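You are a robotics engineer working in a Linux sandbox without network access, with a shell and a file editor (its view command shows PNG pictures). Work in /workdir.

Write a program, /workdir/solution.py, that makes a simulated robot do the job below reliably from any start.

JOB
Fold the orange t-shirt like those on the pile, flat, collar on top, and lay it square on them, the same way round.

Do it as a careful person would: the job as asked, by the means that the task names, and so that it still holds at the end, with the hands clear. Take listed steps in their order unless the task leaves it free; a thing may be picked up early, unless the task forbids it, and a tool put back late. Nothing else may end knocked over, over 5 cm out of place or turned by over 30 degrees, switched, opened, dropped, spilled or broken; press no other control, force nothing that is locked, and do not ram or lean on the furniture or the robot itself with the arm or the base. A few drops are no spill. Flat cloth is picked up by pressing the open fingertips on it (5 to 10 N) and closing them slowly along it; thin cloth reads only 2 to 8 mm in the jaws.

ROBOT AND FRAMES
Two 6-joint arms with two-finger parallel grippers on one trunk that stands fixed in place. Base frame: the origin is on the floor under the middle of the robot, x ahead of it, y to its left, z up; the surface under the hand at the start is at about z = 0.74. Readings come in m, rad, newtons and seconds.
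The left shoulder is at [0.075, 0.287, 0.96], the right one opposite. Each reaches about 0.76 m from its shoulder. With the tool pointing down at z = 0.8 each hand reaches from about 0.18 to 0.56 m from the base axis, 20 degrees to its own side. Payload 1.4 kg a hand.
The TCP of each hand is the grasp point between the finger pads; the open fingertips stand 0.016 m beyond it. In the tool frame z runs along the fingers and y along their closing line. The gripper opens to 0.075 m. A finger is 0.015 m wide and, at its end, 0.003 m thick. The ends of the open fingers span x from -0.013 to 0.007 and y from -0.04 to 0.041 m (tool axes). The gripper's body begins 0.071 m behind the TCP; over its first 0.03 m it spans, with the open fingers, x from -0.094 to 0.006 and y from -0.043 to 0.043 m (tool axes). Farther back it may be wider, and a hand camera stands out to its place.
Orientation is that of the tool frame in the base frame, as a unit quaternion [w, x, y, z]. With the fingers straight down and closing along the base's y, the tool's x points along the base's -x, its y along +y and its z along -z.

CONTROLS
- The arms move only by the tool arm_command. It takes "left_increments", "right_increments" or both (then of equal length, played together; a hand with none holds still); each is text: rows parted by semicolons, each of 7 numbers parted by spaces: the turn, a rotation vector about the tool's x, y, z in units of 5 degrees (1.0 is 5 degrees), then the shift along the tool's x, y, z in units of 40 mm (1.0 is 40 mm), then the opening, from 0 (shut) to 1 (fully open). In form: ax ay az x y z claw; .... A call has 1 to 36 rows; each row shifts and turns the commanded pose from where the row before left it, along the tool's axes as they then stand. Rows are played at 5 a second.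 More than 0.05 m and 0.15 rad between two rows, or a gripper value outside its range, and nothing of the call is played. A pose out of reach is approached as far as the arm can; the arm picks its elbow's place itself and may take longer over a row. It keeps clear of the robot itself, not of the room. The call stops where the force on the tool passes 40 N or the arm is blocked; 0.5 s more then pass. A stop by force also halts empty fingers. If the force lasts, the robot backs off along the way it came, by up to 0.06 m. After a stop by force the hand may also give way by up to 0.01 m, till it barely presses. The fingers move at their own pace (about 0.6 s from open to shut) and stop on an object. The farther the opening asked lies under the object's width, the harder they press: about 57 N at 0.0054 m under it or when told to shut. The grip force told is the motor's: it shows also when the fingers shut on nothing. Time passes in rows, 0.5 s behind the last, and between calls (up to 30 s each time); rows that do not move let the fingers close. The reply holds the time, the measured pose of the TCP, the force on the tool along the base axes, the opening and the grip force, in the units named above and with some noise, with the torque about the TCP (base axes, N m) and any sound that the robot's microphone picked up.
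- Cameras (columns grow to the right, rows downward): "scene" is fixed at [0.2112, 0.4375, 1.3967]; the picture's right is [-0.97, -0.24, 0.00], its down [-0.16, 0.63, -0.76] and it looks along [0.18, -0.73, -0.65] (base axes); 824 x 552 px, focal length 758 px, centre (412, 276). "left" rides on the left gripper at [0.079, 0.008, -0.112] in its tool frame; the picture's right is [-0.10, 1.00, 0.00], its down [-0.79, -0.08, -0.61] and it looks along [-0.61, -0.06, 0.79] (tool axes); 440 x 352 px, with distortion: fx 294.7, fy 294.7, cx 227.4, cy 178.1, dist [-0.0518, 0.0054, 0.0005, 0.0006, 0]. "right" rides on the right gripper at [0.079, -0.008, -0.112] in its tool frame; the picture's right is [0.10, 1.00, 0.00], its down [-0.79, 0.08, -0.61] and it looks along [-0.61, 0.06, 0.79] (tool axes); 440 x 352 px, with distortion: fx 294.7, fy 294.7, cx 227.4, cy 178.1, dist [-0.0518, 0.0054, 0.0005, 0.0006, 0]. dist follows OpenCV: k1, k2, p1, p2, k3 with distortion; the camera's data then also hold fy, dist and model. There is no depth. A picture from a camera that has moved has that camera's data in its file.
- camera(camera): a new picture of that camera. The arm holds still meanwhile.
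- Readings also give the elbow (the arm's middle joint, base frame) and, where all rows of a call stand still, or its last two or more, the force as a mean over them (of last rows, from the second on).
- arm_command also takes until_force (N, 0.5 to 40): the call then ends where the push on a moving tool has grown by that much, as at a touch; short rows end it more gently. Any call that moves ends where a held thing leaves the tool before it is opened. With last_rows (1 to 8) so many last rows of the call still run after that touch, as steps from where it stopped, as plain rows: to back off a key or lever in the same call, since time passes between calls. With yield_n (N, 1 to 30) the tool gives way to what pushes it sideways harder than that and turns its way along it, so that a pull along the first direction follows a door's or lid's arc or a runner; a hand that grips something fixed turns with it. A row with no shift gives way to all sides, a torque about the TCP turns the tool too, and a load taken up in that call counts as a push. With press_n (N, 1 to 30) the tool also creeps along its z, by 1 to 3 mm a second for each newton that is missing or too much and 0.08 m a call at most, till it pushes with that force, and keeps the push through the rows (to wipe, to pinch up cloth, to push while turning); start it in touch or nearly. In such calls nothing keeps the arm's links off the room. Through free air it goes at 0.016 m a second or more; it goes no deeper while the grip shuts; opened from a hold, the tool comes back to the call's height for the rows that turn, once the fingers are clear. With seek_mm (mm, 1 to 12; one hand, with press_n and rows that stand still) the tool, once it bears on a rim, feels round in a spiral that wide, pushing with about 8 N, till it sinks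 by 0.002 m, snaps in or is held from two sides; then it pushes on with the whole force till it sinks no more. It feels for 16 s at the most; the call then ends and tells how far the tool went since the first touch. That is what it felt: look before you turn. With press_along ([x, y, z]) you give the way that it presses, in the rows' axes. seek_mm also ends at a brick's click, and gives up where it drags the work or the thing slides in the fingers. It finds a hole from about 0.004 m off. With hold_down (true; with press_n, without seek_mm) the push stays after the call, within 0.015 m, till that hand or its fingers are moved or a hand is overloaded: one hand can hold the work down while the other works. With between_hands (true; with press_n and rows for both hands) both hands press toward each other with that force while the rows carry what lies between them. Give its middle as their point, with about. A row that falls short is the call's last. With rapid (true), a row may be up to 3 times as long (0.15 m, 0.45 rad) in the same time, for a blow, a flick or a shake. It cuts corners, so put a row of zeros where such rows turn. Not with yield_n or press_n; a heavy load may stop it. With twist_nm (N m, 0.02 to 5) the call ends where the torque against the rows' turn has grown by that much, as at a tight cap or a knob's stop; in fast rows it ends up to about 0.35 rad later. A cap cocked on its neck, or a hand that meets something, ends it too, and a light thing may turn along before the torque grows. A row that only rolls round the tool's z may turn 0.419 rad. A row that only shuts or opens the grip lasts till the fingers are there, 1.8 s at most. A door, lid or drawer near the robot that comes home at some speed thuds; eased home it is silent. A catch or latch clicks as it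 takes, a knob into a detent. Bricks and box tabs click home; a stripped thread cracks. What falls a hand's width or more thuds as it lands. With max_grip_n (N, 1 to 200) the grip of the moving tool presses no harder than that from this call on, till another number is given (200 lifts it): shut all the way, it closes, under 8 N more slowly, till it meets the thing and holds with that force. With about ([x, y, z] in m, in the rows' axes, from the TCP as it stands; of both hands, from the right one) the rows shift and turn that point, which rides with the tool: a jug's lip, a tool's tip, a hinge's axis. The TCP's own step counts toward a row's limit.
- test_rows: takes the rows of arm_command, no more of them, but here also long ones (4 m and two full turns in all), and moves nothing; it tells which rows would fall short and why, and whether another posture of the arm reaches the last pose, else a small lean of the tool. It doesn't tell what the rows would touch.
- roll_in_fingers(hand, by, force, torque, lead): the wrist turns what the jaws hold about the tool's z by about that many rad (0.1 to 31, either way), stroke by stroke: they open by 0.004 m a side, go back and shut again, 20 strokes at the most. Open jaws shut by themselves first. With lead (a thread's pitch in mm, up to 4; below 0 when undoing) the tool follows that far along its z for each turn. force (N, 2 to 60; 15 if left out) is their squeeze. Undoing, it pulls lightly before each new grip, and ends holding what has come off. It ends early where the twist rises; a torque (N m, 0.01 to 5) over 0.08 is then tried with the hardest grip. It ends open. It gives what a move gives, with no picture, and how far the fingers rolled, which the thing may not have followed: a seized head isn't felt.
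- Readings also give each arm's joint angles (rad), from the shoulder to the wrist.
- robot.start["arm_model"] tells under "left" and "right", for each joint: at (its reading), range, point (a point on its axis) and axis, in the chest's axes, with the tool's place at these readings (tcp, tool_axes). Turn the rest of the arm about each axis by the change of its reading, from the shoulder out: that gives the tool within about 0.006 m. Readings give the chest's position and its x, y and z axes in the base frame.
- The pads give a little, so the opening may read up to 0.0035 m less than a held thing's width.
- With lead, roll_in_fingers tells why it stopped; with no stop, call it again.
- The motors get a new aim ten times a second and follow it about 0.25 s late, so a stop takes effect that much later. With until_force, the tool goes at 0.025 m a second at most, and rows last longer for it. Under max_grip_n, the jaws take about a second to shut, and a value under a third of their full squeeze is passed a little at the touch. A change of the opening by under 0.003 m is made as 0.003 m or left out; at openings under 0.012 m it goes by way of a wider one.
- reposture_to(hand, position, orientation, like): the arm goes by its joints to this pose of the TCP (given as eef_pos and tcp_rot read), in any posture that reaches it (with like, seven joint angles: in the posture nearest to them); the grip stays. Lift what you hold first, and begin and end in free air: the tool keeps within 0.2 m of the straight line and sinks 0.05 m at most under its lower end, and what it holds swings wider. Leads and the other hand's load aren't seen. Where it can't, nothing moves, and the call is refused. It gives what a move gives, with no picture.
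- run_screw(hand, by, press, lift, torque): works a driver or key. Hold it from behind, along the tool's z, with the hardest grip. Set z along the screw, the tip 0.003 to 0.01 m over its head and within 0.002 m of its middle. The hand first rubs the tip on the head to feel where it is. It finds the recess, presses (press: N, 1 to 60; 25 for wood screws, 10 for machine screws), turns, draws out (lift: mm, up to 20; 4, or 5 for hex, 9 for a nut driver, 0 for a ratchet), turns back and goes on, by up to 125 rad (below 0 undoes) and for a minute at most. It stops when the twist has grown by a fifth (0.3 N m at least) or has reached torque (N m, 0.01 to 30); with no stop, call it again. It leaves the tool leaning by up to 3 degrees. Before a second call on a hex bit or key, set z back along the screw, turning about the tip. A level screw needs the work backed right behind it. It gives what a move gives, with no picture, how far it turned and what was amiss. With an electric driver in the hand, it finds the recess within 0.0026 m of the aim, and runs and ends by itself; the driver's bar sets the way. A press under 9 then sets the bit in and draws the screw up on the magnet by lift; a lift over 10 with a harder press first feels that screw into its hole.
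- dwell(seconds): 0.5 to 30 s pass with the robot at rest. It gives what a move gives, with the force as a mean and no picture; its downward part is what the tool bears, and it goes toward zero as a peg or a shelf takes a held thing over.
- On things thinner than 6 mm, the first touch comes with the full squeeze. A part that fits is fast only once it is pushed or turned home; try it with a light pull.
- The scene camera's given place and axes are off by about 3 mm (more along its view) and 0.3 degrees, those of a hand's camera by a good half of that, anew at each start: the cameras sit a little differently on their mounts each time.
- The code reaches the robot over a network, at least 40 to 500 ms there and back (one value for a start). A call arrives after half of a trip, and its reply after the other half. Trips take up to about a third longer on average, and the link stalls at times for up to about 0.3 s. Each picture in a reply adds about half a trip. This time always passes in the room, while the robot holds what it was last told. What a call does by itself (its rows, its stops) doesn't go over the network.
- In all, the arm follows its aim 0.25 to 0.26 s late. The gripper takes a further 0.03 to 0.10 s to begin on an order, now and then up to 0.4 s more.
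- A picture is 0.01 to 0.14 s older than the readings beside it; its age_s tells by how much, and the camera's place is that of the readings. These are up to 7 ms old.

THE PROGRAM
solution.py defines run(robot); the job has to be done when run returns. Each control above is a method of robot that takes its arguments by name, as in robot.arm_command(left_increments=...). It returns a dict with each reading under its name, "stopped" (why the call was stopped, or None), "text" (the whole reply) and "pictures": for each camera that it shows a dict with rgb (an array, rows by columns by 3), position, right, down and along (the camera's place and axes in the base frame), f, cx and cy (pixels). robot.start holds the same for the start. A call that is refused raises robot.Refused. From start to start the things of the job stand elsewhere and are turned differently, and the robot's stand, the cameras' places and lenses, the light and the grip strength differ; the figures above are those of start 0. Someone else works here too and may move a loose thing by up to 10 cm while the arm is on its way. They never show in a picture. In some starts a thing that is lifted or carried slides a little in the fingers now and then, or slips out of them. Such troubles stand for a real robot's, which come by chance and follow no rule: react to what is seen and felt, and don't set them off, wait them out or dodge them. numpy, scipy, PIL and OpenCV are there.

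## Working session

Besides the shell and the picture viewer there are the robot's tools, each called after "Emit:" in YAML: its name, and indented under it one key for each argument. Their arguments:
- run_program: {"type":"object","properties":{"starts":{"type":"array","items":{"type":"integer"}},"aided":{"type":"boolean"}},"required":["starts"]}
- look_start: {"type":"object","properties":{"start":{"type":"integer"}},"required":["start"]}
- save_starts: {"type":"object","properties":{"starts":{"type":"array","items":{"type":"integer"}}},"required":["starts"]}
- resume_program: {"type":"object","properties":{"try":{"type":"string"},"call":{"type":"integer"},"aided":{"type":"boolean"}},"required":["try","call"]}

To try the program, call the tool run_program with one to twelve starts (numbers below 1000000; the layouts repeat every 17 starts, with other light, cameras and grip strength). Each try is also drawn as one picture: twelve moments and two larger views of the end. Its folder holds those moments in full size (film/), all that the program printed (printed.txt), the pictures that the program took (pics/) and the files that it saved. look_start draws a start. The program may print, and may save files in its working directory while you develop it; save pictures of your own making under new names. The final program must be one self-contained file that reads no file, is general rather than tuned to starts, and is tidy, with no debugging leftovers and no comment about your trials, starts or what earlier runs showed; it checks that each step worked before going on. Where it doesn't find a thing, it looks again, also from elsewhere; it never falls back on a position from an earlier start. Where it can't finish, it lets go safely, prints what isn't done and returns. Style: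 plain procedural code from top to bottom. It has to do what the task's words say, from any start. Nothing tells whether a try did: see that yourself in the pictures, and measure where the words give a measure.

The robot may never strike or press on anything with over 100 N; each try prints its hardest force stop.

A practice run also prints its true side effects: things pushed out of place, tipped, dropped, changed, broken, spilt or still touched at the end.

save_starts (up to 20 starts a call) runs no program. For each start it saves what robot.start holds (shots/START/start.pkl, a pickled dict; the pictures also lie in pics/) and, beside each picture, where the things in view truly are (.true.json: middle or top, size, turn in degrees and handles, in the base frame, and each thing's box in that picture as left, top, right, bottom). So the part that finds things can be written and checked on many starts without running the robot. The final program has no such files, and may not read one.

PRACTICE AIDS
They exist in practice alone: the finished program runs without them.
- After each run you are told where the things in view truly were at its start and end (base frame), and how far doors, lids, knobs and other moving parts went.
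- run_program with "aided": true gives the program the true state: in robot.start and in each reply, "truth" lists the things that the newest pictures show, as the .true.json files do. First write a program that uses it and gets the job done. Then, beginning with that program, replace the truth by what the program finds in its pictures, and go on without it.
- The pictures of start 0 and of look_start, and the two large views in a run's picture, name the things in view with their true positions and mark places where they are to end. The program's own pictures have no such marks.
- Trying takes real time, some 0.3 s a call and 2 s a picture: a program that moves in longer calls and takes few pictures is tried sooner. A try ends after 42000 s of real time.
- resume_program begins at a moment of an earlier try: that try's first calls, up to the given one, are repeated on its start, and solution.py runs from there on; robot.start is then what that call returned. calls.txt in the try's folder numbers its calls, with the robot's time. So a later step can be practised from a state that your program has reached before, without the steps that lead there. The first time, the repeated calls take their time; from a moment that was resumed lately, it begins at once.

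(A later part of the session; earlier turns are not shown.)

Emit:
run_program:
  starts: [0,1,2,3,4,5,6,8,10,13,14,16]
  aided: true

```text
start 0: the program ran to its end; ended at 31 s after 17 calls; force stops 0; side effects: none; picture: runs/028_start0/film.png
truly, at the start (base frame, m): orange t-shirt middle [0.457, -0.049, 0.742], its own corners (two of the hem, then the upper outer ends) [[0.19, -0.221, 0.742], [0.205, 0.144, 0.742], [0.594, 0.221, 0.743], [0.573, -0.328, 0.743]], the middle of its top edge [0.681, -0.057, 0.742], 100% lying open; folded blue t-shirt middle [0.383, 0.349, 0.771], turned -95.0 degrees; folded grey t-shirt middle [0.383, 0.346, 0.75], turned -96.0 degrees
truly, at the end (base frame, m): orange t-shirt middle [0.457, -0.049, 0.742], its own corners (two of the hem, then the upper outer ends) [[0.19, -0.221, 0.742], [0.205, 0.144, 0.742], [0.594, 0.221, 0.743], [0.573, -0.328, 0.743]], the middle of its top edge [0.681, -0.057, 0.742], 100% lying open; folded blue t-shirt middle [0.383, 0.349, 0.771], turned -95.0 degrees
[1] travel t=2.6 w=2 n=10 l tip=[0.309 0.458 0.936] err=[-3.  2.  0.] F=[2. 1. 1.] gap=0.0749 gf=0
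[1] travel t=2.6 w=2 n=10 r tip=[ 0.314 -0.457  0.936] err=[ 2. -1.  0.] F=[ 2. -1.  2.] gap=0.0749 gf=0
[2]  camera {'camera': 'scene'} w=4
[3] travel<look_at t=5.9 w=5 n=12 l tip=[0.372 0.003 1.095] err=[-1.  2.  1.] F=[-2.  1. -3.] gap=0.0749 gf=0
[4] look_at camera {'camera': 'left'} w=6
[5] travel t=8.8 w=8 n=11 l tip=[0.278 0.064 0.947] err=[-0. -1.  2.] F=[-0. -0.  1.] gap=0.0749 gf=0
[6]  camera {'camera': 'left'} w=9
[7] travel t=11.7 w=11 n=10 l tip=[0.31  0.454 0.935] err=[-2. -1. -1.] F=[2. 0. 1.] gap=0.0749 gf=0
[8] travel<look_at t=14.9 w=14 n=13 r tip=[ 0.411 -0.116  1.091] err=[ 0. -5. -3.] F=[-4.  0. -2.] gap=0.0749 gf=0
[9] look_at camera {'camera': 'right'} w=14
[10] travel t=18.3 w=16 n=13 r tip=[ 0.275 -0.063  0.947] err=[-2.  2.  2.] F=[ 0. -0.  1.] gap=0.0749 gf=0
[11]  camera {'camera': 'right'} w=17
[12] travel t=21.0 w=19 n=10 r tip=[ 0.31  -0.454  0.934] err=[-2.  2. -2.] F=[ 2. -0.  0.] gap=0.0749 gf=0
coarse [ 0.18   -0.04   -0.0698  1.    ] 0.8387966409008493
fine [ 0.1985 -0.041  -0.0334  0.9918] {'left': array([ 0.2,  0.4, -0.3,  0.5,  0.6, -2.6]), 'right': array([ 0.2,  0.3, -0.7, -2.3, -0.1, -1.1])} [0.8, 0.96, 0.96, 0.99, 0.88]
true [ 0.1975 -0.0385 -0.0394  1.    ]
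[13] travel<look_at t=26.0 w=23 n=18 l tip=[0.374 0.376 1.085] err=[ 1. -1. -1.] F=[-0.  1. -2.] gap=0.0749 gf=0
[14] look_at camera {'camera': 'left'} w=23
pile [ 0.36    0.35   -0.1047  1.    ] 0.6084275436793422
[15] travel<look_at t=27.5 w=24 n=3 l tip=[0.361 0.337 1.   ] err=[ 2.  1. -2.] F=[ 1. -1.  1.] gap=0.0749 gf=0
[16] look_at camera {'camera': 'left'} w=25
[('folded blue t-shirt', [0.383, 0.349, 0.771], -5.0), ('folded grey t-shirt', [0.383, 0.346, 0.75], -6.0)]
[17] travel t=31.4 w=28 n=15 l tip=[0.306 0.453 0.932] err=[-2.  1. -1.] F=[1. 2. 0.] gap=0.0749 gf=0

start 1: the program ran to its end; ended at 30 s after 17 calls; force stops 0; side effects: none; picture: runs/028_start1/film.png
truly, at the start (base frame, m): orange t-shirt middle [0.442, -0.038, 0.742], its own corners (two of the hem, then the upper outer ends) [[0.187, -0.227, 0.742], [0.178, 0.138, 0.742], [0.562, 0.24, 0.743], [0.576, -0.309, 0.743]], the middle of its top edge [0.666, -0.032, 0.742], 100% lying open; folded blue t-shirt middle [0.422, 0.395, 0.771], turned -94.0 degrees; folded grey t-shirt middle [0.422, 0.392, 0.75], turned -96.0 degrees
truly, at the end (base frame, m): orange t-shirt middle [0.442, -0.038, 0.742], its own corners (two of the hem, then the upper outer ends) [[0.187, -0.227, 0.742], [0.178, 0.138, 0.742], [0.562, 0.24, 0.743], [0.576, -0.309, 0.743]], the middle of its top edge [0.666, -0.032, 0.742], 100% lying open; folded blue t-shirt middle [0.422, 0.395, 0.771], turned -94.0 degrees; folded grey t-shirt middle [0.422, 0.392, 0.75], turned -96.0 degrees
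[1] travel t=2.2 w=2 n=8 l tip=[0.307 0.453 0.936] err=[-5. -3.  1.] F=[2. 1. 1.] gap=0.075 gf=0
[1] travel t=2.2 w=2 n=8 r tip=[ 0.309 -0.455  0.934] err=[-3.  1. -2.] F=[ 2. -1.  0.] gap=0.075 gf=0
[2]  camera {'camera': 'scene'} w=3
[3] travel<look_at t=5.3 w=5 n=12 l tip=[0.375 0.002 1.094] err=[ 1.  2. -0.] F=[-2.  1. -2.] gap=0.075 gf=0
[4] look_at camera {'camera': 'left'} w=5
[5] travel t=8.3 w=7 n=11 l tip=[0.276 0.065 0.946] err=[-2. -1.  1.] F=[ 1. -1.  1.] gap=0.075 gf=0
[6]  camera {'camera': 'left'} w=8
[7] travel t=11.0 w=11 n=10 l tip=[0.309 0.454 0.936] err=[-3. -2.  0.] F=[2. 2. 1.] gap=0.075 gf=0
[8] travel<look_at t=14.2 w=13 n=13 r tip=[ 0.41  -0.113  1.093] err=[-1. -2. -1.] F=[-2. -0. -2.] gap=0.075 gf=0
[9] look_at camera {'camera': 'right'} w=14
[10] travel t=17.4 w=16 n=13 r tip=[ 0.274 -0.065  0.946] err=[-4.  0.  1.] F=[0. 0. 1.] gap=0.075 gf=0
[11]  camera {'camera': 'right'} w=17
[12] travel t=20.2 w=18 n=10 r tip=[ 0.311 -0.456  0.936] err=[-2.  0.  0.] F=[ 2. -1.  1.] gap=0.075 gf=0
coarse [ 0.17 -0.03  0.    1.  ] 0.85328089569161
fine [ 0.18   -0.0453  0.0233  0.9925] {'left': array([-0. ,  0.4, -0.3,  1. ,  1.1,  0.4]), 'right': array([ 0.1,  0.4, -0.3,  1.4, -1.6, -1.9])} [0.69, 0.97, 0.96, 0.98, 1.0]
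true [ 0.1825 -0.0445  0.0252  1.    ]
[13] travel<look_at t=25.2 w=22 n=18 l tip=[0.375 0.376 1.083] err=[ 2. -2. -2.] F=[-1. -0. -2.] gap=0.075 gf=0
[14] look_at camera {'camera': 'left'} w=23
pile [ 0.42    0.39   -0.1047  1.    ] 0.3889174374785884
[15] travel<look_at t=26.6 w=24 n=3 l tip=[0.418 0.376 1.001] err=[-1. -1.  1.] F=[-3.  0. -1.] gap=0.075 gf=0
[16] look_at camera {'camera': 'left'} w=24
[('folded blue t-shirt', [0.422, 0.395, 0.771], -4.0), ('folded grey t-shirt', [0.422, 0.392, 0.75], -6.0)]
[17] travel t=30.2 w=27 n=15 l tip=[0.307 0.452 0.933] err=[-4.  1. -0.] F=[3. 1. 1.] gap=0.075 gf=0

start 2: the program ran to its end; ended at 30 s after 17 calls; force stops 0; side effects: none; picture: runs/028_start2/film.png
truly, at the start (base frame, m): orange t-shirt middle [0.436, -0.041, 0.742], its own corners (two of the hem, then the upper outer ends) [[0.176, -0.223, 0.742], [0.177, 0.142, 0.743], [0.563, 0.233, 0.743], [0.562, -0.316, 0.743]], the middle of its top edge [0.66, -0.042, 0.742], 100% lying open; folded blue t-shirt middle [0.388, 0.411, 0.771], turned -61.0 degrees; folded grey t-shirt middle [0.388, 0.412, 0.75], turned -63.0 degrees
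truly, at the end (base frame, m): orange t-shirt middle [0.436, -0.041, 0.742], its own corners (two of the hem, then the upper outer ends) [[0.176, -0.223, 0.742], [0.177, 0.142, 0.743], [0.563, 0.233, 0.743], [0.562, -0.316, 0.743]], the middle of its top edge [0.66, -0.042, 0.742], 100% lying open; folded blue t-shirt middle [0.388, 0.411, 0.771], turned -61.0 degrees; folded grey t-shirt middle [0.388, 0.412, 0.75], turned -63.0 degrees
[1] travel t=2.4 w=2 n=9 l tip=[0.308 0.456 0.936] err=[-4.  0.  0.] F=[2. 1. 1.] gap=0.075 gf=0
[1] travel t=2.4 w=2 n=9 r tip=[ 0.309 -0.457  0.935] err=[-3. -1. -1.] F=[ 3. -1.  1.] gap=0.075 gf=0
[2]  camera {'camera': 'scene'} w=3
[3] travel<look_at t=5.5 w=5 n=12 l tip=[ 0.376 -0.001  1.092] err=[ 2. -1. -2.] F=[-3.  2. -2.] gap=0.075 gf=0
[4] look_at camera {'camera': 'left'} w=6
[5] travel t=8.3 w=8 n=11 l tip=[0.275 0.064 0.946] err=[-2. -2.  1.] F=[ 1. -1.  1.] gap=0.075 gf=0
[6]  camera {'camera': 'left'} w=9
[7] travel t=11.0 w=11 n=10 l tip=[0.311 0.456 0.935] err=[-1.  0. -0.] F=[ 1.  1. -0.] gap=0.075 gf=0
[8] travel<look_at t=14.3 w=13 n=13 r tip=[ 0.412 -0.111  1.092] err=[ 1.  0. -2.] F=[-3.  1. -2.] gap=0.075 gf=0
[9] look_at camera {'camera': 'right'} w=14
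[10] travel t=17.7 w=16 n=13 r tip=[ 0.275 -0.064  0.946] err=[-2.  1.  1.] F=[-1.  0. -0.] gap=0.075 gf=0
[11]  camera {'camera': 'right'} w=17
[12] travel t=20.4 w=18 n=10 r tip=[ 0.307 -0.456  0.931] err=[-5.  0. -5.] F=[ 2. -0.  1.] gap=0.075 gf=0
coarse [ 0.16   -0.06    0.0698  1.    ] 0.7219758208741683
fine [ 0.178  -0.0443 -0.001   0.9919] {'left': array([ 0.2,  0.5, -0.2,  0.3, -0.4,  0.7]), 'right': array([-0.1,  0.4, -0.5, -1.1,  1.2, -1.9])} [0.49, 0.99, 0.76, 1.0, 0.93]
true [ 0.1765 -0.0405 -0.0022  1.    ]
[13] travel<look_at t=25.4 w=22 n=18 l tip=[0.371 0.379 1.086] err=[ 2. -2. -2.] F=[ 0. -0. -0.] gap=0.075 gf=0
[14] look_at camera {'camera': 'left'} w=23
pile [0.39   0.4    0.5236 1.    ] 0.5519480519480519
[15] travel<look_at t=27.0 w=24 n=4 l tip=[0.394 0.389 1.006] err=[3. 0. 3.] F=[-2.  0. -1.] gap=0.075 gf=0
[16] look_at camera {'camera': 'left'} w=25
[('folded blue t-shirt', [0.388, 0.411, 0.771], 29.0), ('folded grey t-shirt', [0.388, 0.412, 0.75], 27.0)]
[17] travel t=30.4 w=27 n=14 l tip=[0.305 0.453 0.933] err=[-2.  0. -0.] F=[2. 2. 2.] gap=0.075 gf=0

start 3: the program ran to its end; ended at 34 s after 17 calls; force stops 0; side effects: none; picture: runs/028_start3/film.png
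truly, at the start (base frame, m): orange t-shirt middle [0.514, -0.114, 0.742], its own corners (two of the hem, then the upper outer ends) [[0.252, -0.293, 0.742], [0.257, 0.071, 0.742], [0.644, 0.158, 0.743], [0.637, -0.39, 0.743]], the middle of its top edge [0.738, -0.117, 0.742], 100% lying open; folded blue t-shirt middle [0.501, 0.345, 0.771], turned -96.0 degrees; folded grey t-shirt middle [0.502, 0.341, 0.75], turned -97.0 degrees
truly, at the end (base frame, m): orange t-shirt middle [0.514, -0.114, 0.742], its own corners (two of the hem, then the upper outer ends) [[0.252, -0.293, 0.742], [0.257, 0.071, 0.742], [0.644, 0.158, 0.743], [0.637, -0.39, 0.743]], the middle of its top edge [0.738, -0.117, 0.742], 100% lying open; folded blue t-shirt middle [0.501, 0.345, 0.771], turned -96.0 degrees
[1] travel t=2.7 w=2 n=10 l tip=[0.309 0.456 0.933] err=[-3. -0. -2.] F=[2. 0. 0.] gap=0.075 gf=0
[1] travel t=2.7 w=2 n=10 r tip=[ 0.308 -0.457  0.936] err=[-5. -1.  1.] F=[ 1. -2.  0.] gap=0.075 gf=0
[2]  camera {'camera': 'scene'} w=3
[3] travel<look_at t=6.1 w=5 n=12 l tip=[0.375 0.002 1.094] err=[1. 1. 0.] F=[-3.  2. -2.] gap=0.075 gf=0
[4] look_at camera {'camera': 'left'} w=6
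[5] travel t=9.3 w=8 n=11 l tip=[0.277 0.065 0.947] err=[-1. -0.  2.] F=[ 2. -1.  2.] gap=0.075 gf=0
[6]  camera {'camera': 'left'} w=10
[7] travel t=12.3 w=12 n=10 l tip=[0.312 0.454 0.935] err=[-0. -2. -1.] F=[2. 1. 0.] gap=0.075 gf=0
[8] travel<look_at t=15.6 w=15 n=13 r tip=[ 0.411 -0.115  1.091] err=[ 0. -3. -3.] F=[-2.  1. -2.] gap=0.075 gf=0
[9] look_at camera {'camera': 'right'} w=16
[10] travel t=19.2 w=18 n=13 r tip=[ 0.275 -0.064  0.948] err=[-3.  1.  3.] F=[0. 0. 2.] gap=0.075 gf=0
[11]  camera {'camera': 'right'} w=19
[12] travel t=22.2 w=22 n=10 r tip=[ 0.309 -0.455  0.935] err=[-3.  1. -1.] F=[ 2. -1.  0.] gap=0.075 gf=0
coarse [ 0.23   -0.1    -0.0698  1.    ] 0.5917072239717529
fine [ 0.2581 -0.1165 -0.0181  0.9921] {'left': array([ 0.1,  0.3, -0.5, -0.5,  0.4, -3.1]), 'right': array([-0.2,  0.5, -0.2, -0.6, -2.7,  2. ])} [0.19, 0.99, 0.87, 0.98, 0.96]
true [ 0.2545 -0.111  -0.0132  1.    ]
[13] travel<look_at t=27.4 w=27 n=18 l tip=[0.37  0.377 1.081] err=[ 1. -1. -4.] F=[-0. -0. -2.] gap=0.075 gf=0
[14] look_at camera {'camera': 'left'} w=28
pile [ 0.5     0.33   -0.1047  1.    ] 0.05318602261048299
[15] travel<look_at t=29.4 w=29 n=4 l tip=[0.49  0.319 1.   ] err=[-2.  1. -2.] F=[-3.  2. -1.] gap=0.075 gf=0
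[16] look_at camera {'camera': 'left'} w=30
[('folded blue t-shirt', [0.501, 0.345, 0.771], -6.0), ('folded grey t-shirt', [0.502, 0.341, 0.75], -7.0)]
[17] travel t=34.0 w=33 n=18 l tip=[0.301 0.45  0.931] err=[-2.  0. -1.] F=[2. 1. 1.] gap=0.075 gf=0

start 4: the program ran to its end; ended at 31 s after 17 calls; force stops 0; side effects: none; picture: runs/028_start4/film.png
truly, at the start (base frame, m): orange t-shirt middle [0.507, 0.004, 0.742], its own corners (two of the hem, then the upper outer ends) [[0.251, -0.184, 0.742], [0.243, 0.18, 0.743], [0.628, 0.281, 0.743], [0.64, -0.268, 0.743]], the middle of its top edge [0.731, 0.009, 0.742], 100% lying open
truly, at the end (base frame, m): orange t-shirt middle [0.507, 0.004, 0.742], its own corners (two of the hem, then the upper outer ends) [[0.251, -0.184, 0.742], [0.243, 0.18, 0.743], [0.628, 0.281, 0.743], [0.64, -0.268, 0.743]], the middle of its top edge [0.731, 0.009, 0.742], 100% lying open; folded blue t-shirt middle [0.45, 0.527, 0.771], turned -87.0 degrees; folded grey t-shirt middle [0.453, 0.53, 0.75], turned -88.0 degrees
[1] travel t=2.6 w=2 n=10 l tip=[0.31  0.455 0.935] err=[-2. -1. -0.] F=[2. 1. 1.] gap=0.075 gf=0
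[1] travel t=2.6 w=2 n=10 r tip=[ 0.309 -0.455  0.935] err=[-3.  1. -1.] F=[ 2. -2. -0.] gap=0.075 gf=0
[2]  camera {'camera': 'scene'} w=3
[3] travel<look_at t=5.8 w=5 n=12 l tip=[0.375 0.002 1.092] err=[ 1.  2. -2.] F=[-0. -1. -1.] gap=0.075 gf=0
[4] look_at camera {'camera': 'left'} w=6
[5] travel t=8.7 w=8 n=11 l tip=[0.275 0.064 0.946] err=[-3. -1.  1.] F=[ 1. -1.  2.] gap=0.075 gf=0
[6]  camera {'camera': 'left'} w=9
[7] travel t=11.4 w=11 n=10 l tip=[0.31  0.453 0.935] err=[-2. -3. -1.] F=[1. 2. 1.] gap=0.075 gf=0
[8] travel<look_at t=14.6 w=13 n=13 r tip=[ 0.411 -0.113  1.093] err=[ 0. -2. -1.] F=[-2. -0. -2.] gap=0.075 gf=0
[9] look_at camera {'camera': 'right'} w=14
[10] travel t=17.9 w=17 n=13 r tip=[ 0.276 -0.064  0.946] err=[-2.  1.  2.] F=[ 0. -0.  1.] gap=0.075 gf=0
[11]  camera {'camera': 'right'} w=18
[12] travel t=20.6 w=20 n=10 r tip=[ 0.311 -0.456  0.935] err=[-1.  0. -1.] F=[ 2. -1.  0.] gap=0.075 gf=0
coarse [0.24   0.     0.0698 1.    ] 0.8981925268855665
fine [ 0.2484 -0.0034  0.0251  0.9919] {'left': array([ 0.2,  0.5, -0.1,  0.7, -0.2,  0.7]), 'right': array([-0.1,  0.5, -0.1,  1.3, -1.9, -0.7])} [0.9, 0.9, 0.99, 0.93, 1.0]
true [ 0.247  -0.002   0.0219  1.    ]
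[13] travel<look_at t=25.7 w=24 n=18 l tip=[0.374 0.379 1.086] err=[ 3. -1. -3.] F=[ 1.  0. -1.] gap=0.075 gf=0
[14] look_at camera {'camera': 'left'} w=26
pile [0.45   0.52   0.1047 1.    ] 0.6338643371017473
[15] travel<look_at t=27.5 w=27 n=5 l tip=[0.455 0.51  1.006] err=[3. 2. 2.] F=[-4. -0. -2.] gap=0.075 gf=0
[16] look_at camera {'camera': 'left'} w=28
[('folded blue t-shirt', [0.45, 0.527, 0.771], 3.0), ('folded grey t-shirt', [0.453, 0.53, 0.75], 2.0)]
[17] travel t=31.0 w=30 n=14 l tip=[0.307 0.455 0.934] err=[-2.  2. -0.] F=[ 2.  1. -0.] gap=0.075 gf=0

start 5: the program ran to its end; ended at 35 s after 17 calls; force stops 0; side effects: none; picture: runs/028_start5/film.png
truly, at the start (base frame, m): orange t-shirt middle [0.437, -0.114, 0.742], its own corners (two of the hem, then the upper outer ends) [[0.185, -0.307, 0.742], [0.17, 0.058, 0.742], [0.552, 0.166, 0.743], [0.575, -0.383, 0.743]], the middle of its top edge [0.661, -0.105, 0.742], 100% lying open; folded blue t-shirt middle [0.362, 0.375, 0.771], turned -90.0 degrees; folded grey t-shirt middle [0.362, 0.376, 0.75], turned -92.0 degrees
truly, at the end (base frame, m): orange t-shirt middle [0.437, -0.114, 0.742], its own corners (two of the hem, then the upper outer ends) [[0.185, -0.307, 0.742], [0.17, 0.058, 0.742], [0.552, 0.166, 0.743], [0.575, -0.383, 0.743]], the middle of its top edge [0.661, -0.105, 0.742], 100% lying open; folded blue t-shirt middle [0.362, 0.375, 0.771], turned -90.0 degrees; folded grey t-shirt middle [0.362, 0.376, 0.75], turned -92.0 degrees
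[1] travel t=3.1 w=2 n=11 l tip=[0.309 0.453 0.935] err=[-4. -3. -1.] F=[ 2.  1. -0.] gap=0.0751 gf=0
[1] travel t=3.1 w=2 n=11 r tip=[ 0.311 -0.456  0.935] err=[-1.  0. -1.] F=[ 2. -1.  1.] gap=0.0751 gf=0
[2]  camera {'camera': 'scene'} w=4
[3] travel<look_at t=6.7 w=6 n=12 l tip=[0.374 0.001 1.095] err=[0. 0. 1.] F=[-3.  2. -4.] gap=0.0751 gf=0
[4] look_at camera {'camera': 'left'} w=7
[5] travel t=10.1 w=9 n=11 l tip=[0.276 0.065 0.946] err=[-2. -0.  1.] F=[-0.  0.  0.] gap=0.0751 gf=0
[6]  camera {'camera': 'left'} w=10
[7] travel t=13.2 w=12 n=10 l tip=[0.313 0.456 0.932] err=[ 1.  0. -3.] F=[2. 0. 0.] gap=0.0751 gf=0
[8] travel<look_at t=16.6 w=15 n=13 r tip=[ 0.415 -0.112  1.093] err=[ 4. -0. -1.] F=[-3.  0. -2.] gap=0.0751 gf=0
[9] look_at camera {'camera': 'right'} w=15
[10] travel t=20.3 w=18 n=13 r tip=[ 0.274 -0.063  0.946] err=[-3.  2.  1.] F=[0. 1. 1.] gap=0.0751 gf=0
[11]  camera {'camera': 'right'} w=18
[12] travel t=23.5 w=20 n=10 r tip=[ 0.31  -0.454  0.935] err=[-3.  2. -1.] F=[ 2. -0.  1.] gap=0.0751 gf=0
coarse [ 0.17   -0.14    0.0698  1.    ] 0.8483677897799078
fine [ 0.1793 -0.1287  0.0486  0.9941] {'left': array([ 0. ,  0.5, -0.1, -0. , -0.7,  1.3]), 'right': array([ 0. ,  0.3, -0.6, -0.9,  0. ,  0.4])} [0.89, 1.0, 0.98, 1.0, 0.91]
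true [ 0.1775 -0.1245  0.0416  1.    ]
[13] travel<look_at t=28.7 w=24 n=18 l tip=[0.369 0.38  1.087] err=[ 1. -3. -2.] F=[-2.  1. -2.] gap=0.0751 gf=0
[14] look_at camera {'camera': 'left'} w=25
pile [0.37   0.37   0.1047 1.    ] 0.42681569030489874
[15] travel<look_at t=30.6 w=26 n=3 l tip=[0.366 0.36  1.003] err=[ 1. -2. -1.] F=[-2.  2.  0.] gap=0.0751 gf=0
[16] look_at camera {'camera': 'left'} w=27
[('folded blue t-shirt', [0.362, 0.375, 0.771], 0.0), ('folded grey t-shirt', [0.362, 0.376, 0.75], -2.0)]
[17] travel t=34.8 w=29 n=15 l tip=[0.301 0.453 0.934] err=[-4. -0. -0.] F=[1. 2. 1.] gap=0.0751 gf=0

start 6: the program ran to its end; ended at 40 s after 17 calls; force stops 0; side effects: none; picture: runs/028_start6/film.png
truly, at the start (base frame, m): orange t-shirt middle [0.501, -0.103, 0.742], its own corners (two of the hem, then the upper outer ends) [[0.242, -0.287, 0.742], [0.24, 0.078, 0.743], [0.626, 0.172, 0.743], [0.629, -0.377, 0.743]], the middle of its top edge [0.725, -0.102, 0.742], 100% lying open; folded blue t-shirt middle [0.526, 0.375, 0.771], turned -115.0 degrees
truly, at the end (base frame, m): orange t-shirt middle [0.501, -0.103, 0.742], its own corners (two of the hem, then the upper outer ends) [[0.242, -0.287, 0.742], [0.24, 0.078, 0.743], [0.626, 0.172, 0.743], [0.629, -0.377, 0.743]], the middle of its top edge [0.725, -0.102, 0.742], 100% lying open; folded blue t-shirt middle [0.526, 0.375, 0.771], turned -115.0 degrees
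[1] travel t=2.8 w=2 n=10 l tip=[0.31  0.456 0.934] err=[-2.  0. -1.] F=[2. 1. 1.] gap=0.075 gf=0
[1] travel t=2.8 w=2 n=10 r tip=[ 0.31  -0.456  0.934] err=[-2.  0. -1.] F=[ 2. -2.  0.] gap=0.075 gf=0
[2]  camera {'camera': 'scene'} w=4
[3] travel<look_at t=6.9 w=7 n=12 l tip=[ 0.372 -0.     1.093] err=[-2. -1. -1.] F=[-2.  1. -3.] gap=0.075 gf=0
[4] look_at camera {'camera': 'left'} w=8
[5] travel t=10.8 w=10 n=11 l tip=[0.276 0.064 0.946] err=[-2. -1.  1.] F=[ 1. -0.  1.] gap=0.075 gf=0
[6]  camera {'camera': 'left'} w=11
[7] travel t=14.5 w=13 n=10 l tip=[0.308 0.454 0.934] err=[-4. -2. -1.] F=[2. 1. 1.] gap=0.075 gf=0
[8] travel<look_at t=18.1 w=16 n=13 r tip=[ 0.413 -0.114  1.092] err=[ 2. -2. -2.] F=[-3. -0. -2.] gap=0.075 gf=0
[9] look_at camera {'camera': 'right'} w=17
[10] travel t=22.3 w=20 n=13 r tip=[ 0.276 -0.063  0.946] err=[-1.  2.  1.] F=[-0.  0.  1.] gap=0.075 gf=0
[11]  camera {'camera': 'right'} w=21
[12] travel t=26.0 w=23 n=10 r tip=[ 0.312 -0.455  0.935] err=[-0.  1. -0.] F=[ 2. -1.  1.] gap=0.075 gf=0
coarse [ 0.24 -0.11  0.    1.  ] 0.901584939531368
fine [ 0.2394 -0.1035  0.0021  0.9926] {'left': array([ 0.1,  0.3, -0.4,  1.3,  1.1, -1.1]), 'right': array([-0.1,  0.4, -0.4,  0.9,  0.9, -1.2])} [0.98, 0.98, 0.95, 0.99, 1.0]
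true [ 0.241  -0.1045  0.0055  1.    ]
[13] travel<look_at t=31.5 w=27 n=18 l tip=[0.376 0.376 1.083] err=[ 1. -1. -2.] F=[-1.  1. -2.] gap=0.075 gf=0
[14] look_at camera {'camera': 'left'} w=28
pile [ 0.52    0.37   -0.5236  1.    ] 0.5636363636363635
[15] travel<look_at t=34.1 w=30 n=4 l tip=[0.516 0.357 1.002] err=[-3.  1.  1.] F=[-3.  0. -1.] gap=0.075 gf=0
[16] look_at camera {'camera': 'left'} w=31
[('folded blue t-shirt', [0.526, 0.375, 0.771], -25.0), ('folded grey t-shirt', [0.527, 0.379, 0.75], -26.0)]
[17] travel t=39.4 w=34 n=18 l tip=[0.31  0.453 0.932] err=[-2.  1. -1.] F=[3. 2. 1.] gap=0.075 gf=0

start 8: the program ran to its end; ended at 39 s after 17 calls; force stops 0; side effects: none; picture: runs/028_start8/film.png
truly, at the start (base frame, m): orange t-shirt middle [0.452, -0.016, 0.742], its own corners (two of the hem, then the upper outer ends) [[0.175, -0.171, 0.742], [0.212, 0.192, 0.742], [0.606, 0.244, 0.742], [0.55, -0.302, 0.742]], the middle of its top edge [0.675, -0.039, 0.742], 100% lying open; folded blue t-shirt middle [0.303, 0.45, 0.771], turned -76.0 degrees; folded grey t-shirt middle [0.306, 0.458, 0.75], turned -77.0 degrees
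truly, at the end (base frame, m): orange t-shirt middle [0.452, -0.016, 0.742], its own corners (two of the hem, then the upper outer ends) [[0.175, -0.171, 0.742], [0.212, 0.192, 0.742], [0.606, 0.244, 0.742], [0.55, -0.302, 0.742]], the middle of its top edge [0.675, -0.039, 0.742], 100% lying open; folded blue t-shirt middle [0.303, 0.45, 0.771], turned -76.0 degrees; folded grey t-shirt middle [0.306, 0.458, 0.75], turned -77.0 degrees
[1] travel t=2.4 w=2 n=8 l tip=[0.313 0.454 0.936] err=[ 1. -2.  1.] F=[2. 1. 0.] gap=0.0749 gf=0
[1] travel t=2.4 w=2 n=8 r tip=[ 0.311 -0.455  0.936] err=[-1.  1.  0.] F=[ 2. -1.  1.] gap=0.0749 gf=0
[2]  camera {'camera': 'scene'} w=3
[3] travel<look_at t=6.6 w=5 n=12 l tip=[0.375 0.002 1.094] err=[ 1.  1. -0.] F=[-3.  1. -2.] gap=0.0749 gf=0
[4] look_at camera {'camera': 'left'} w=6
[5] travel t=10.6 w=9 n=11 l tip=[0.276 0.064 0.947] err=[-1. -1.  1.] F=[0. 0. 1.] gap=0.0749 gf=0
[6]  camera {'camera': 'left'} w=11
[7] travel t=14.5 w=13 n=10 l tip=[0.31  0.455 0.934] err=[-2. -1. -1.] F=[2. 1. 1.] gap=0.0749 gf=0
[8] travel<look_at t=18.1 w=15 n=13 r tip=[ 0.412 -0.113  1.092] err=[ 1. -1. -2.] F=[-3. -0. -2.] gap=0.0749 gf=0
[9] look_at camera {'camera': 'right'} w=16
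[10] travel t=22.5 w=19 n=13 r tip=[ 0.276 -0.064  0.948] err=[-1.  1.  3.] F=[ 0. -0.  2.] gap=0.0749 gf=0
[11]  camera {'camera': 'right'} w=20
[12] travel t=26.3 w=22 n=10 r tip=[ 0.308 -0.455  0.936] err=[-4.  1.  1.] F=[ 2. -2.  1.] gap=0.0749 gf=0
coarse [ 0.19    0.01   -0.1396  1.    ] 0.8447514599059961
fine [ 0.1962  0.0078 -0.1028  0.993 ] {'left': array([ 0.2,  0.5, -0.1,  0.9, -0.5, -4. ]), 'right': array([-0. ,  0.4, -0.6, -2.2,  0.6, -0.8])} [0.88, 0.99, 0.89, 0.99, 0.9]
true [ 0.1935  0.0105 -0.102   1.    ]
[13] travel<look_at t=31.4 w=26 n=15 l tip=[0.354 0.409 1.09 ] err=[ 4. -2. -2.] F=[ 1.  0. -0.] gap=0.0749 gf=0
[14] look_at camera {'camera': 'left'} w=27
pile [0.31   0.44   0.3665 1.    ] 0.6071428571428569
[15] travel<look_at t=33.9 w=28 n=3 l tip=[0.316 0.426 1.007] err=[ 0. -3.  2.] F=[-0.  0.  0.] gap=0.0749 gf=0
[16] look_at camera {'camera': 'left'} w=29
[('folded blue t-shirt', [0.303, 0.45, 0.771], 14.0), ('folded grey t-shirt', [0.306, 0.458, 0.75], 13.0)]
[17] travel t=38.5 w=32 n=14 l tip=[0.307 0.457 0.935] err=[-2. -0.  2.] F=[-0. -0.  1.] gap=0.0749 gf=0

start 10: the program ran to its end; ended at 34 s after 17 calls; force stops 0; side effects: none; picture: runs/028_start10/film.png
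truly, at the start (base frame, m): orange t-shirt middle [0.523, -0.108, 0.742], its own corners (two of the hem, then the upper outer ends) [[0.249, -0.268, 0.742], [0.279, 0.095, 0.742], [0.672, 0.155, 0.743], [0.627, -0.392, 0.742]], the middle of its top edge [0.746, -0.126, 0.742], 100% lying open; folded blue t-shirt middle [0.535, 0.381, 0.771], turned -108.0 degrees; folded grey t-shirt middle [0.535, 0.38, 0.75], turned -109.0 degrees
truly, at the end (base frame, m): orange t-shirt middle [0.523, -0.108, 0.742], its own corners (two of the hem, then the upper outer ends) [[0.249, -0.268, 0.742], [0.279, 0.095, 0.742], [0.672, 0.155, 0.743], [0.627, -0.392, 0.742]], the middle of its top edge [0.746, -0.126, 0.742], 100% lying open; folded blue t-shirt middle [0.535, 0.381, 0.771], turned -108.0 degrees; folded grey t-shirt middle [0.535, 0.38, 0.75], turned -109.0 degrees
[1] travel t=2.5 w=2 n=9 l tip=[0.307 0.456 0.935] err=[-5.  0. -1.] F=[3. 0. 1.] gap=0.0749 gf=0
[1] travel t=2.5 w=2 n=9 r tip=[ 0.309 -0.456  0.936] err=[-3. -0.  1.] F=[ 2. -1.  1.] gap=0.0749 gf=0
[2]  camera {'camera': 'scene'} w=3
[3] travel<look_at t=6.0 w=5 n=12 l tip=[0.376 0.001 1.093] err=[ 2.  0. -1.] F=[-3.  1. -3.] gap=0.0749 gf=0
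[4] look_at camera {'camera': 'left'} w=6
[5] travel t=9.1 w=8 n=11 l tip=[0.276 0.065 0.946] err=[-1. -1.  1.] F=[-0.  0.  0.] gap=0.0749 gf=0
[6]  camera {'camera': 'left'} w=10
[7] travel t=12.0 w=11 n=10 l tip=[0.31  0.455 0.936] err=[-2. -1.  0.] F=[2. 1. 0.] gap=0.0749 gf=0
[8] travel<look_at t=15.3 w=14 n=13 r tip=[ 0.411 -0.113  1.092] err=[ 0. -1. -1.] F=[-2.  1. -3.] gap=0.0749 gf=0
[9] look_at camera {'camera': 'right'} w=16
[10] travel t=18.9 w=18 n=13 r tip=[ 0.276 -0.064  0.947] err=[-1.  1.  2.] F=[ 0. -1.  1.] gap=0.0749 gf=0
[11]  camera {'camera': 'right'} w=19
[12] travel t=21.9 w=21 n=10 r tip=[ 0.309 -0.455  0.934] err=[-3.  1. -2.] F=[ 2. -0.  1.] gap=0.0749 gf=0
coarse [ 0.23   -0.1    -0.0698  1.    ] 0.7022855234278079
fine [ 0.2777 -0.0909 -0.0664  0.9893] {'left': array([ 0.2,  0.4, -0.4, -1.8,  0.4, -1.6]), 'right': array([-0.1,  0.3, -0.6, -3.1,  0.3, -0.6])} [0.48, 0.99, 0.96, 0.99, 0.91]
true [ 0.264  -0.0865 -0.0822  1.    ]
[13] travel<look_at t=27.0 w=26 n=18 l tip=[0.365 0.378 1.083] err=[ 1. -2. -2.] F=[1. 0. 0.] gap=0.0749 gf=0
[14] look_at camera {'camera': 'left'} w=27
pile [ 0.53    0.37   -0.3142  1.    ] 0.23044217687074822
[15] travel<look_at t=29.1 w=28 n=5 l tip=[0.515 0.358 1.003] err=[-2. -1.  1.] F=[-3. -0. -2.] gap=0.0749 gf=0
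[16] look_at camera {'camera': 'left'} w=29
[('folded blue t-shirt', [0.535, 0.381, 0.771], -18.0), ('folded grey t-shirt', [0.535, 0.38, 0.75], -19.0)]
[17] travel t=33.6 w=32 n=18 l tip=[0.296 0.446 0.932] err=[-2.  0. -0.] F=[2. 1. 2.] gap=0.0749 gf=0

start 13: the program ran to its end; ended at 30 s after 17 calls; force stops 0; side effects: none; picture: runs/028_start13/film.png
truly, at the start (base frame, m): orange t-shirt middle [0.542, -0.135, 0.742], its own corners (two of the hem, then the upper outer ends) [[0.253, -0.266, 0.742], [0.321, 0.093, 0.743], [0.717, 0.111, 0.742], [0.615, -0.428, 0.743]], the middle of its top edge [0.762, -0.177, 0.742], 100% lying open; folded blue t-shirt middle [0.427, 0.36, 0.771], turned -117.0 degrees; folded grey t-shirt middle [0.428, 0.365, 0.75], turned -118.0 degrees
truly, at the end (base frame, m): orange t-shirt middle [0.542, -0.135, 0.742], its own corners (two of the hem, then the upper outer ends) [[0.253, -0.266, 0.742], [0.321, 0.093, 0.743], [0.717, 0.111, 0.742], [0.615, -0.428, 0.743]], the middle of its top edge [0.762, -0.177, 0.742], 100% lying open; folded blue t-shirt middle [0.427, 0.36, 0.771], turned -117.0 degrees
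[1] travel t=2.6 w=2 n=10 l tip=[0.31  0.455 0.935] err=[-2. -1. -0.] F=[3. 1. 0.] gap=0.075 gf=0
[1] travel t=2.6 w=2 n=10 r tip=[ 0.309 -0.454  0.935] err=[-3.  2. -1.] F=[ 2. -1.  1.] gap=0.075 gf=0
[2]  camera {'camera': 'scene'} w=3
[3] travel<look_at t=5.7 w=5 n=12 l tip=[0.376 0.002 1.094] err=[2. 1. 0.] F=[-3.  2. -2.] gap=0.075 gf=0
[4] look_at camera {'camera': 'left'} w=6
[5] travel t=8.5 w=8 n=11 l tip=[0.276 0.065 0.947] err=[-2. -1.  2.] F=[ 0. -0.  1.] gap=0.075 gf=0
[6]  camera {'camera': 'left'} w=9
[7] travel t=11.1 w=11 n=10 l tip=[0.309 0.456 0.935] err=[-3. -0. -0.] F=[2. 2. 0.] gap=0.075 gf=0
[8] travel<look_at t=14.4 w=13 n=13 r tip=[ 0.412 -0.113  1.092] err=[ 1. -1. -2.] F=[-3. -0. -2.] gap=0.075 gf=0
[9] look_at camera {'camera': 'right'} w=14
[10] travel t=17.6 w=17 n=13 r tip=[ 0.275 -0.064  0.947] err=[-3.  2.  2.] F=[-0. -1.  1.] gap=0.075 gf=0
[11]  camera {'camera': 'right'} w=18
[12] travel t=20.3 w=20 n=10 r tip=[ 0.31  -0.455  0.934] err=[-2.  1. -1.] F=[ 3. -0.  1.] gap=0.075 gf=0
coarse [ 0.26   -0.1    -0.0698  1.    ] 0.39517129497089415
solution.py:742: RuntimeWarning: Mean of empty slice.
  print('fine',frame,{h:np.degrees(o).round(1) for h,o in state['offsets'].items()},[round(float((k<0.004).mean()),2) for k in miss])
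  ret = ret.dtype.type(ret / rcount)
fine [ 0.2891 -0.0853 -0.1789  0.9897] {'left': array([ 0. ,  0.4, -0.3,  0.1,  1.5,  2.5]), 'right': array([-0.2,  0.4, -0.3, -0. ,  0.6,  0.9])} [nan, 0.96, 0.98, 0.99, 0.99]
true [ 0.287  -0.0865 -0.1871  1.    ]
[13] travel<look_at t=25.4 w=24 n=18 l tip=[0.37  0.376 1.081] err=[ 2. -2. -1.] F=[ 2. -0.  1.] gap=0.075 gf=0
[14] look_at camera {'camera': 'left'} w=26
pile [ 0.41    0.36   -0.5236  1.    ] 0.6430303030303028
[15] travel<look_at t=26.7 w=27 n=3 l tip=[0.406 0.347 0.999] err=[2. 1. 1.] F=[-2.  1. -2.] gap=0.075 gf=0
[16] look_at camera {'camera': 'left'} w=27
[('folded blue t-shirt', [0.427, 0.36, 0.771], -27.0), ('folded grey t-shirt', [0.428, 0.365, 0.75], -28.0)]
[17] travel t=30.4 w=30 n=15 l tip=[0.305 0.447 0.932] err=[-4.  1. -1.] F=[3. 1. 1.] gap=0.075 gf=0

start 14: the program ran to its end; ended at 38 s after 17 calls; force stops 0; side effects: none; picture: runs/028_start14/film.png
truly, at the start (base frame, m): orange t-shirt middle [0.443, -0.125, 0.742], its own corners (two of the hem, then the upper outer ends) [[0.194, -0.322, 0.742], [0.173, 0.043, 0.743], [0.554, 0.157, 0.743], [0.585, -0.391, 0.743]], the middle of its top edge [0.667, -0.112, 0.742], 100% lying open; folded blue t-shirt middle [0.461, 0.351, 0.771], turned -99.0 degrees; folded grey t-shirt middle [0.462, 0.345, 0.75], turned -100.0 degrees
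truly, at the end (base frame, m): orange t-shirt middle [0.443, -0.125, 0.742], its own corners (two of the hem, then the upper outer ends) [[0.194, -0.322, 0.742], [0.173, 0.043, 0.743], [0.554, 0.157, 0.743], [0.585, -0.391, 0.743]], the middle of its top edge [0.667, -0.112, 0.742], 100% lying open; folded blue t-shirt middle [0.461, 0.351, 0.771], turned -99.0 degrees; folded grey t-shirt middle [0.462, 0.345, 0.75], turned -100.0 degrees
[1] travel t=2.7 w=2 n=10 l tip=[0.311 0.456 0.936] err=[-1.  0.  1.] F=[2. 1. 1.] gap=0.075 gf=0
[1] travel t=2.7 w=2 n=10 r tip=[ 0.31  -0.455  0.935] err=[-2.  1. -0.] F=[ 2. -1.  2.] gap=0.075 gf=0
[2]  camera {'camera': 'scene'} w=4
[3] travel<look_at t=6.7 w=6 n=12 l tip=[ 0.374 -0.     1.094] err=[ 0. -1.  0.] F=[-4.  1. -3.] gap=0.075 gf=0
[4] look_at camera {'camera': 'left'} w=7
[5] travel t=10.3 w=9 n=11 l tip=[0.275 0.064 0.947] err=[-3. -2.  2.] F=[ 1.  0. -0.] gap=0.075 gf=0
[6]  camera {'camera': 'left'} w=10
[7] travel t=13.7 w=12 n=10 l tip=[0.31  0.456 0.935] err=[-2.  0. -1.] F=[2. 1. 0.] gap=0.075 gf=0
[8] travel<look_at t=17.3 w=15 n=13 r tip=[ 0.411 -0.112  1.091] err=[ 0. -1. -2.] F=[-2. -0. -4.] gap=0.075 gf=0
[9] look_at camera {'camera': 'right'} w=17
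[10] travel t=21.4 w=19 n=13 r tip=[ 0.276 -0.064  0.946] err=[-2.  2.  1.] F=[ 0. -1.  1.] gap=0.075 gf=0
[11]  camera {'camera': 'right'} w=20
[12] travel t=24.9 w=22 n=10 r tip=[ 0.312 -0.456  0.934] err=[-0. -0. -2.] F=[ 2. -1.  0.] gap=0.075 gf=0
coarse [ 0.15   -0.15    0.0698  1.    ] 0.7917590671721867
fine [ 0.1839 -0.1437  0.0556  0.9956] {'left': array([-0. ,  0.5, -0.3, -1.8, -1.9,  1.1]), 'right': array([ 0.1,  0.4, -0.7, -2.1,  0.7, -0.9])} [1.0, 0.88, 0.99, 1.0, 0.89]
true [ 0.1835 -0.1395  0.0569  1.    ]
[13] travel<look_at t=30.4 w=27 n=18 l tip=[0.363 0.385 1.087] err=[ 1. -2. -2.] F=[ 0.  2. -2.] gap=0.075 gf=0
[14] look_at camera {'camera': 'left'} w=28
pile [ 0.47    0.34   -0.1047  1.    ] 0.5623501199040766
[15] travel<look_at t=32.8 w=29 n=4 l tip=[0.455 0.337 1.008] err=[-2. -1.  1.] F=[-2.  2. -2.] gap=0.075 gf=0
[16] look_at camera {'camera': 'left'} w=30
[('folded blue t-shirt', [0.461, 0.351, 0.771], -9.0), ('folded grey t-shirt', [0.462, 0.345, 0.75], -10.0)]
[17] travel t=37.9 w=33 n=18 l tip=[0.293 0.452 0.932] err=[-2.  1. -0.] F=[1. 1. 1.] gap=0.075 gf=0

start 16: the program ran to its end; ended at 34 s after 17 calls; force stops 0; side effects: none; picture: runs/028_start16/film.png
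truly, at the start (base frame, m): orange t-shirt middle [0.457, -0.112, 0.742], its own corners (two of the hem, then the upper outer ends) [[0.193, -0.289, 0.742], [0.201, 0.075, 0.742], [0.589, 0.159, 0.743], [0.578, -0.389, 0.742]], the middle of its top edge [0.681, -0.117, 0.742], 100% lying open; folded blue t-shirt middle [0.356, 0.334, 0.771], turned -98.0 degrees; folded grey t-shirt middle [0.357, 0.328, 0.75], turned -100.0 degrees
truly, at the end (base frame, m): orange t-shirt middle [0.457, -0.112, 0.742], its own corners (two of the hem, then the upper outer ends) [[0.193, -0.289, 0.742], [0.201, 0.075, 0.742], [0.589, 0.159, 0.743], [0.578, -0.389, 0.742]], the middle of its top edge [0.681, -0.117, 0.742], 100% lying open; folded blue t-shirt middle [0.356, 0.334, 0.771], turned -98.0 degrees; folded grey t-shirt middle [0.357, 0.328, 0.75], turned -100.0 degrees
[1] travel t=2.7 w=2 n=10 l tip=[0.309 0.455 0.935] err=[-3. -1. -1.] F=[2. 0. 1.] gap=0.075 gf=0
[1] travel t=2.7 w=2 n=10 r tip=[ 0.309 -0.455  0.935] err=[-3.  1. -1.] F=[ 3. -1.  0.] gap=0.075 gf=0
[2]  camera {'camera': 'scene'} w=3
[3] travel<look_at t=6.2 w=5 n=12 l tip=[0.376 0.002 1.093] err=[ 2.  2. -1.] F=[-2. -0. -2.] gap=0.075 gf=0
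[4] look_at camera {'camera': 'left'} w=6
[5] travel t=9.5 w=8 n=11 l tip=[0.276 0.065 0.945] err=[-2. -0. -1.] F=[ 2. -2.  1.] gap=0.075 gf=0
[6]  camera {'camera': 'left'} w=10
[7] travel t=12.6 w=12 n=10 l tip=[0.309 0.455 0.935] err=[-3. -1. -0.] F=[2. 1. 0.] gap=0.075 gf=0
[8] travel<look_at t=16.0 w=14 n=13 r tip=[ 0.412 -0.112  1.093] err=[ 1. -0. -1.] F=[-2.  0. -1.] gap=0.075 gf=0
[9] look_at camera {'camera': 'right'} w=16
[10] travel t=19.6 w=18 n=13 r tip=[ 0.275 -0.064  0.947] err=[-2.  1.  2.] F=[-0. -1.  1.] gap=0.075 gf=0
[11]  camera {'camera': 'right'} w=19
[12] travel t=22.7 w=21 n=10 r tip=[ 0.31  -0.456  0.935] err=[-2.  0. -1.] F=[ 1. -1.  1.] gap=0.075 gf=0
coarse [ 0.19   -0.09   -0.0698  1.    ] 0.7083094760950471
fine [ 0.1953 -0.1045 -0.0288  0.9919] {'left': array([ 0.1,  0.5, -0.1,  1.4, -0.2,  0.6]), 'right': array([-0.2,  0.5, -0.1,  2.8,  0.2, -1.4])} [0.39, 1.0, 0.93, 0.87, 1.0]
true [ 0.197  -0.107  -0.0208  1.    ]
[13] travel<look_at t=27.9 w=25 n=18 l tip=[0.375 0.38  1.086] err=[ 2. -1. -3.] F=[ 0.  1. -3.] gap=0.075 gf=0
[14] look_at camera {'camera': 'left'} w=26
pile [ 0.37    0.33   -0.1047  1.    ] 0.3670777663583418
[15] travel<look_at t=29.7 w=28 n=3 l tip=[0.373 0.317 1.002] err=[ 2. -1.  0.] F=[ 0.  1. -0.] gap=0.075 gf=0
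[16] look_at camera {'camera': 'left'} w=29
[('folded blue t-shirt', [0.356, 0.334, 0.771], -8.0), ('folded grey t-shirt', [0.357, 0.328, 0.75], -10.0)]
[17] travel t=33.8 w=31 n=15 l tip=[0.309 0.457 0.934] err=[-3.  2. -0.] F=[2. 1. 1.] gap=0.075 gf=0
```

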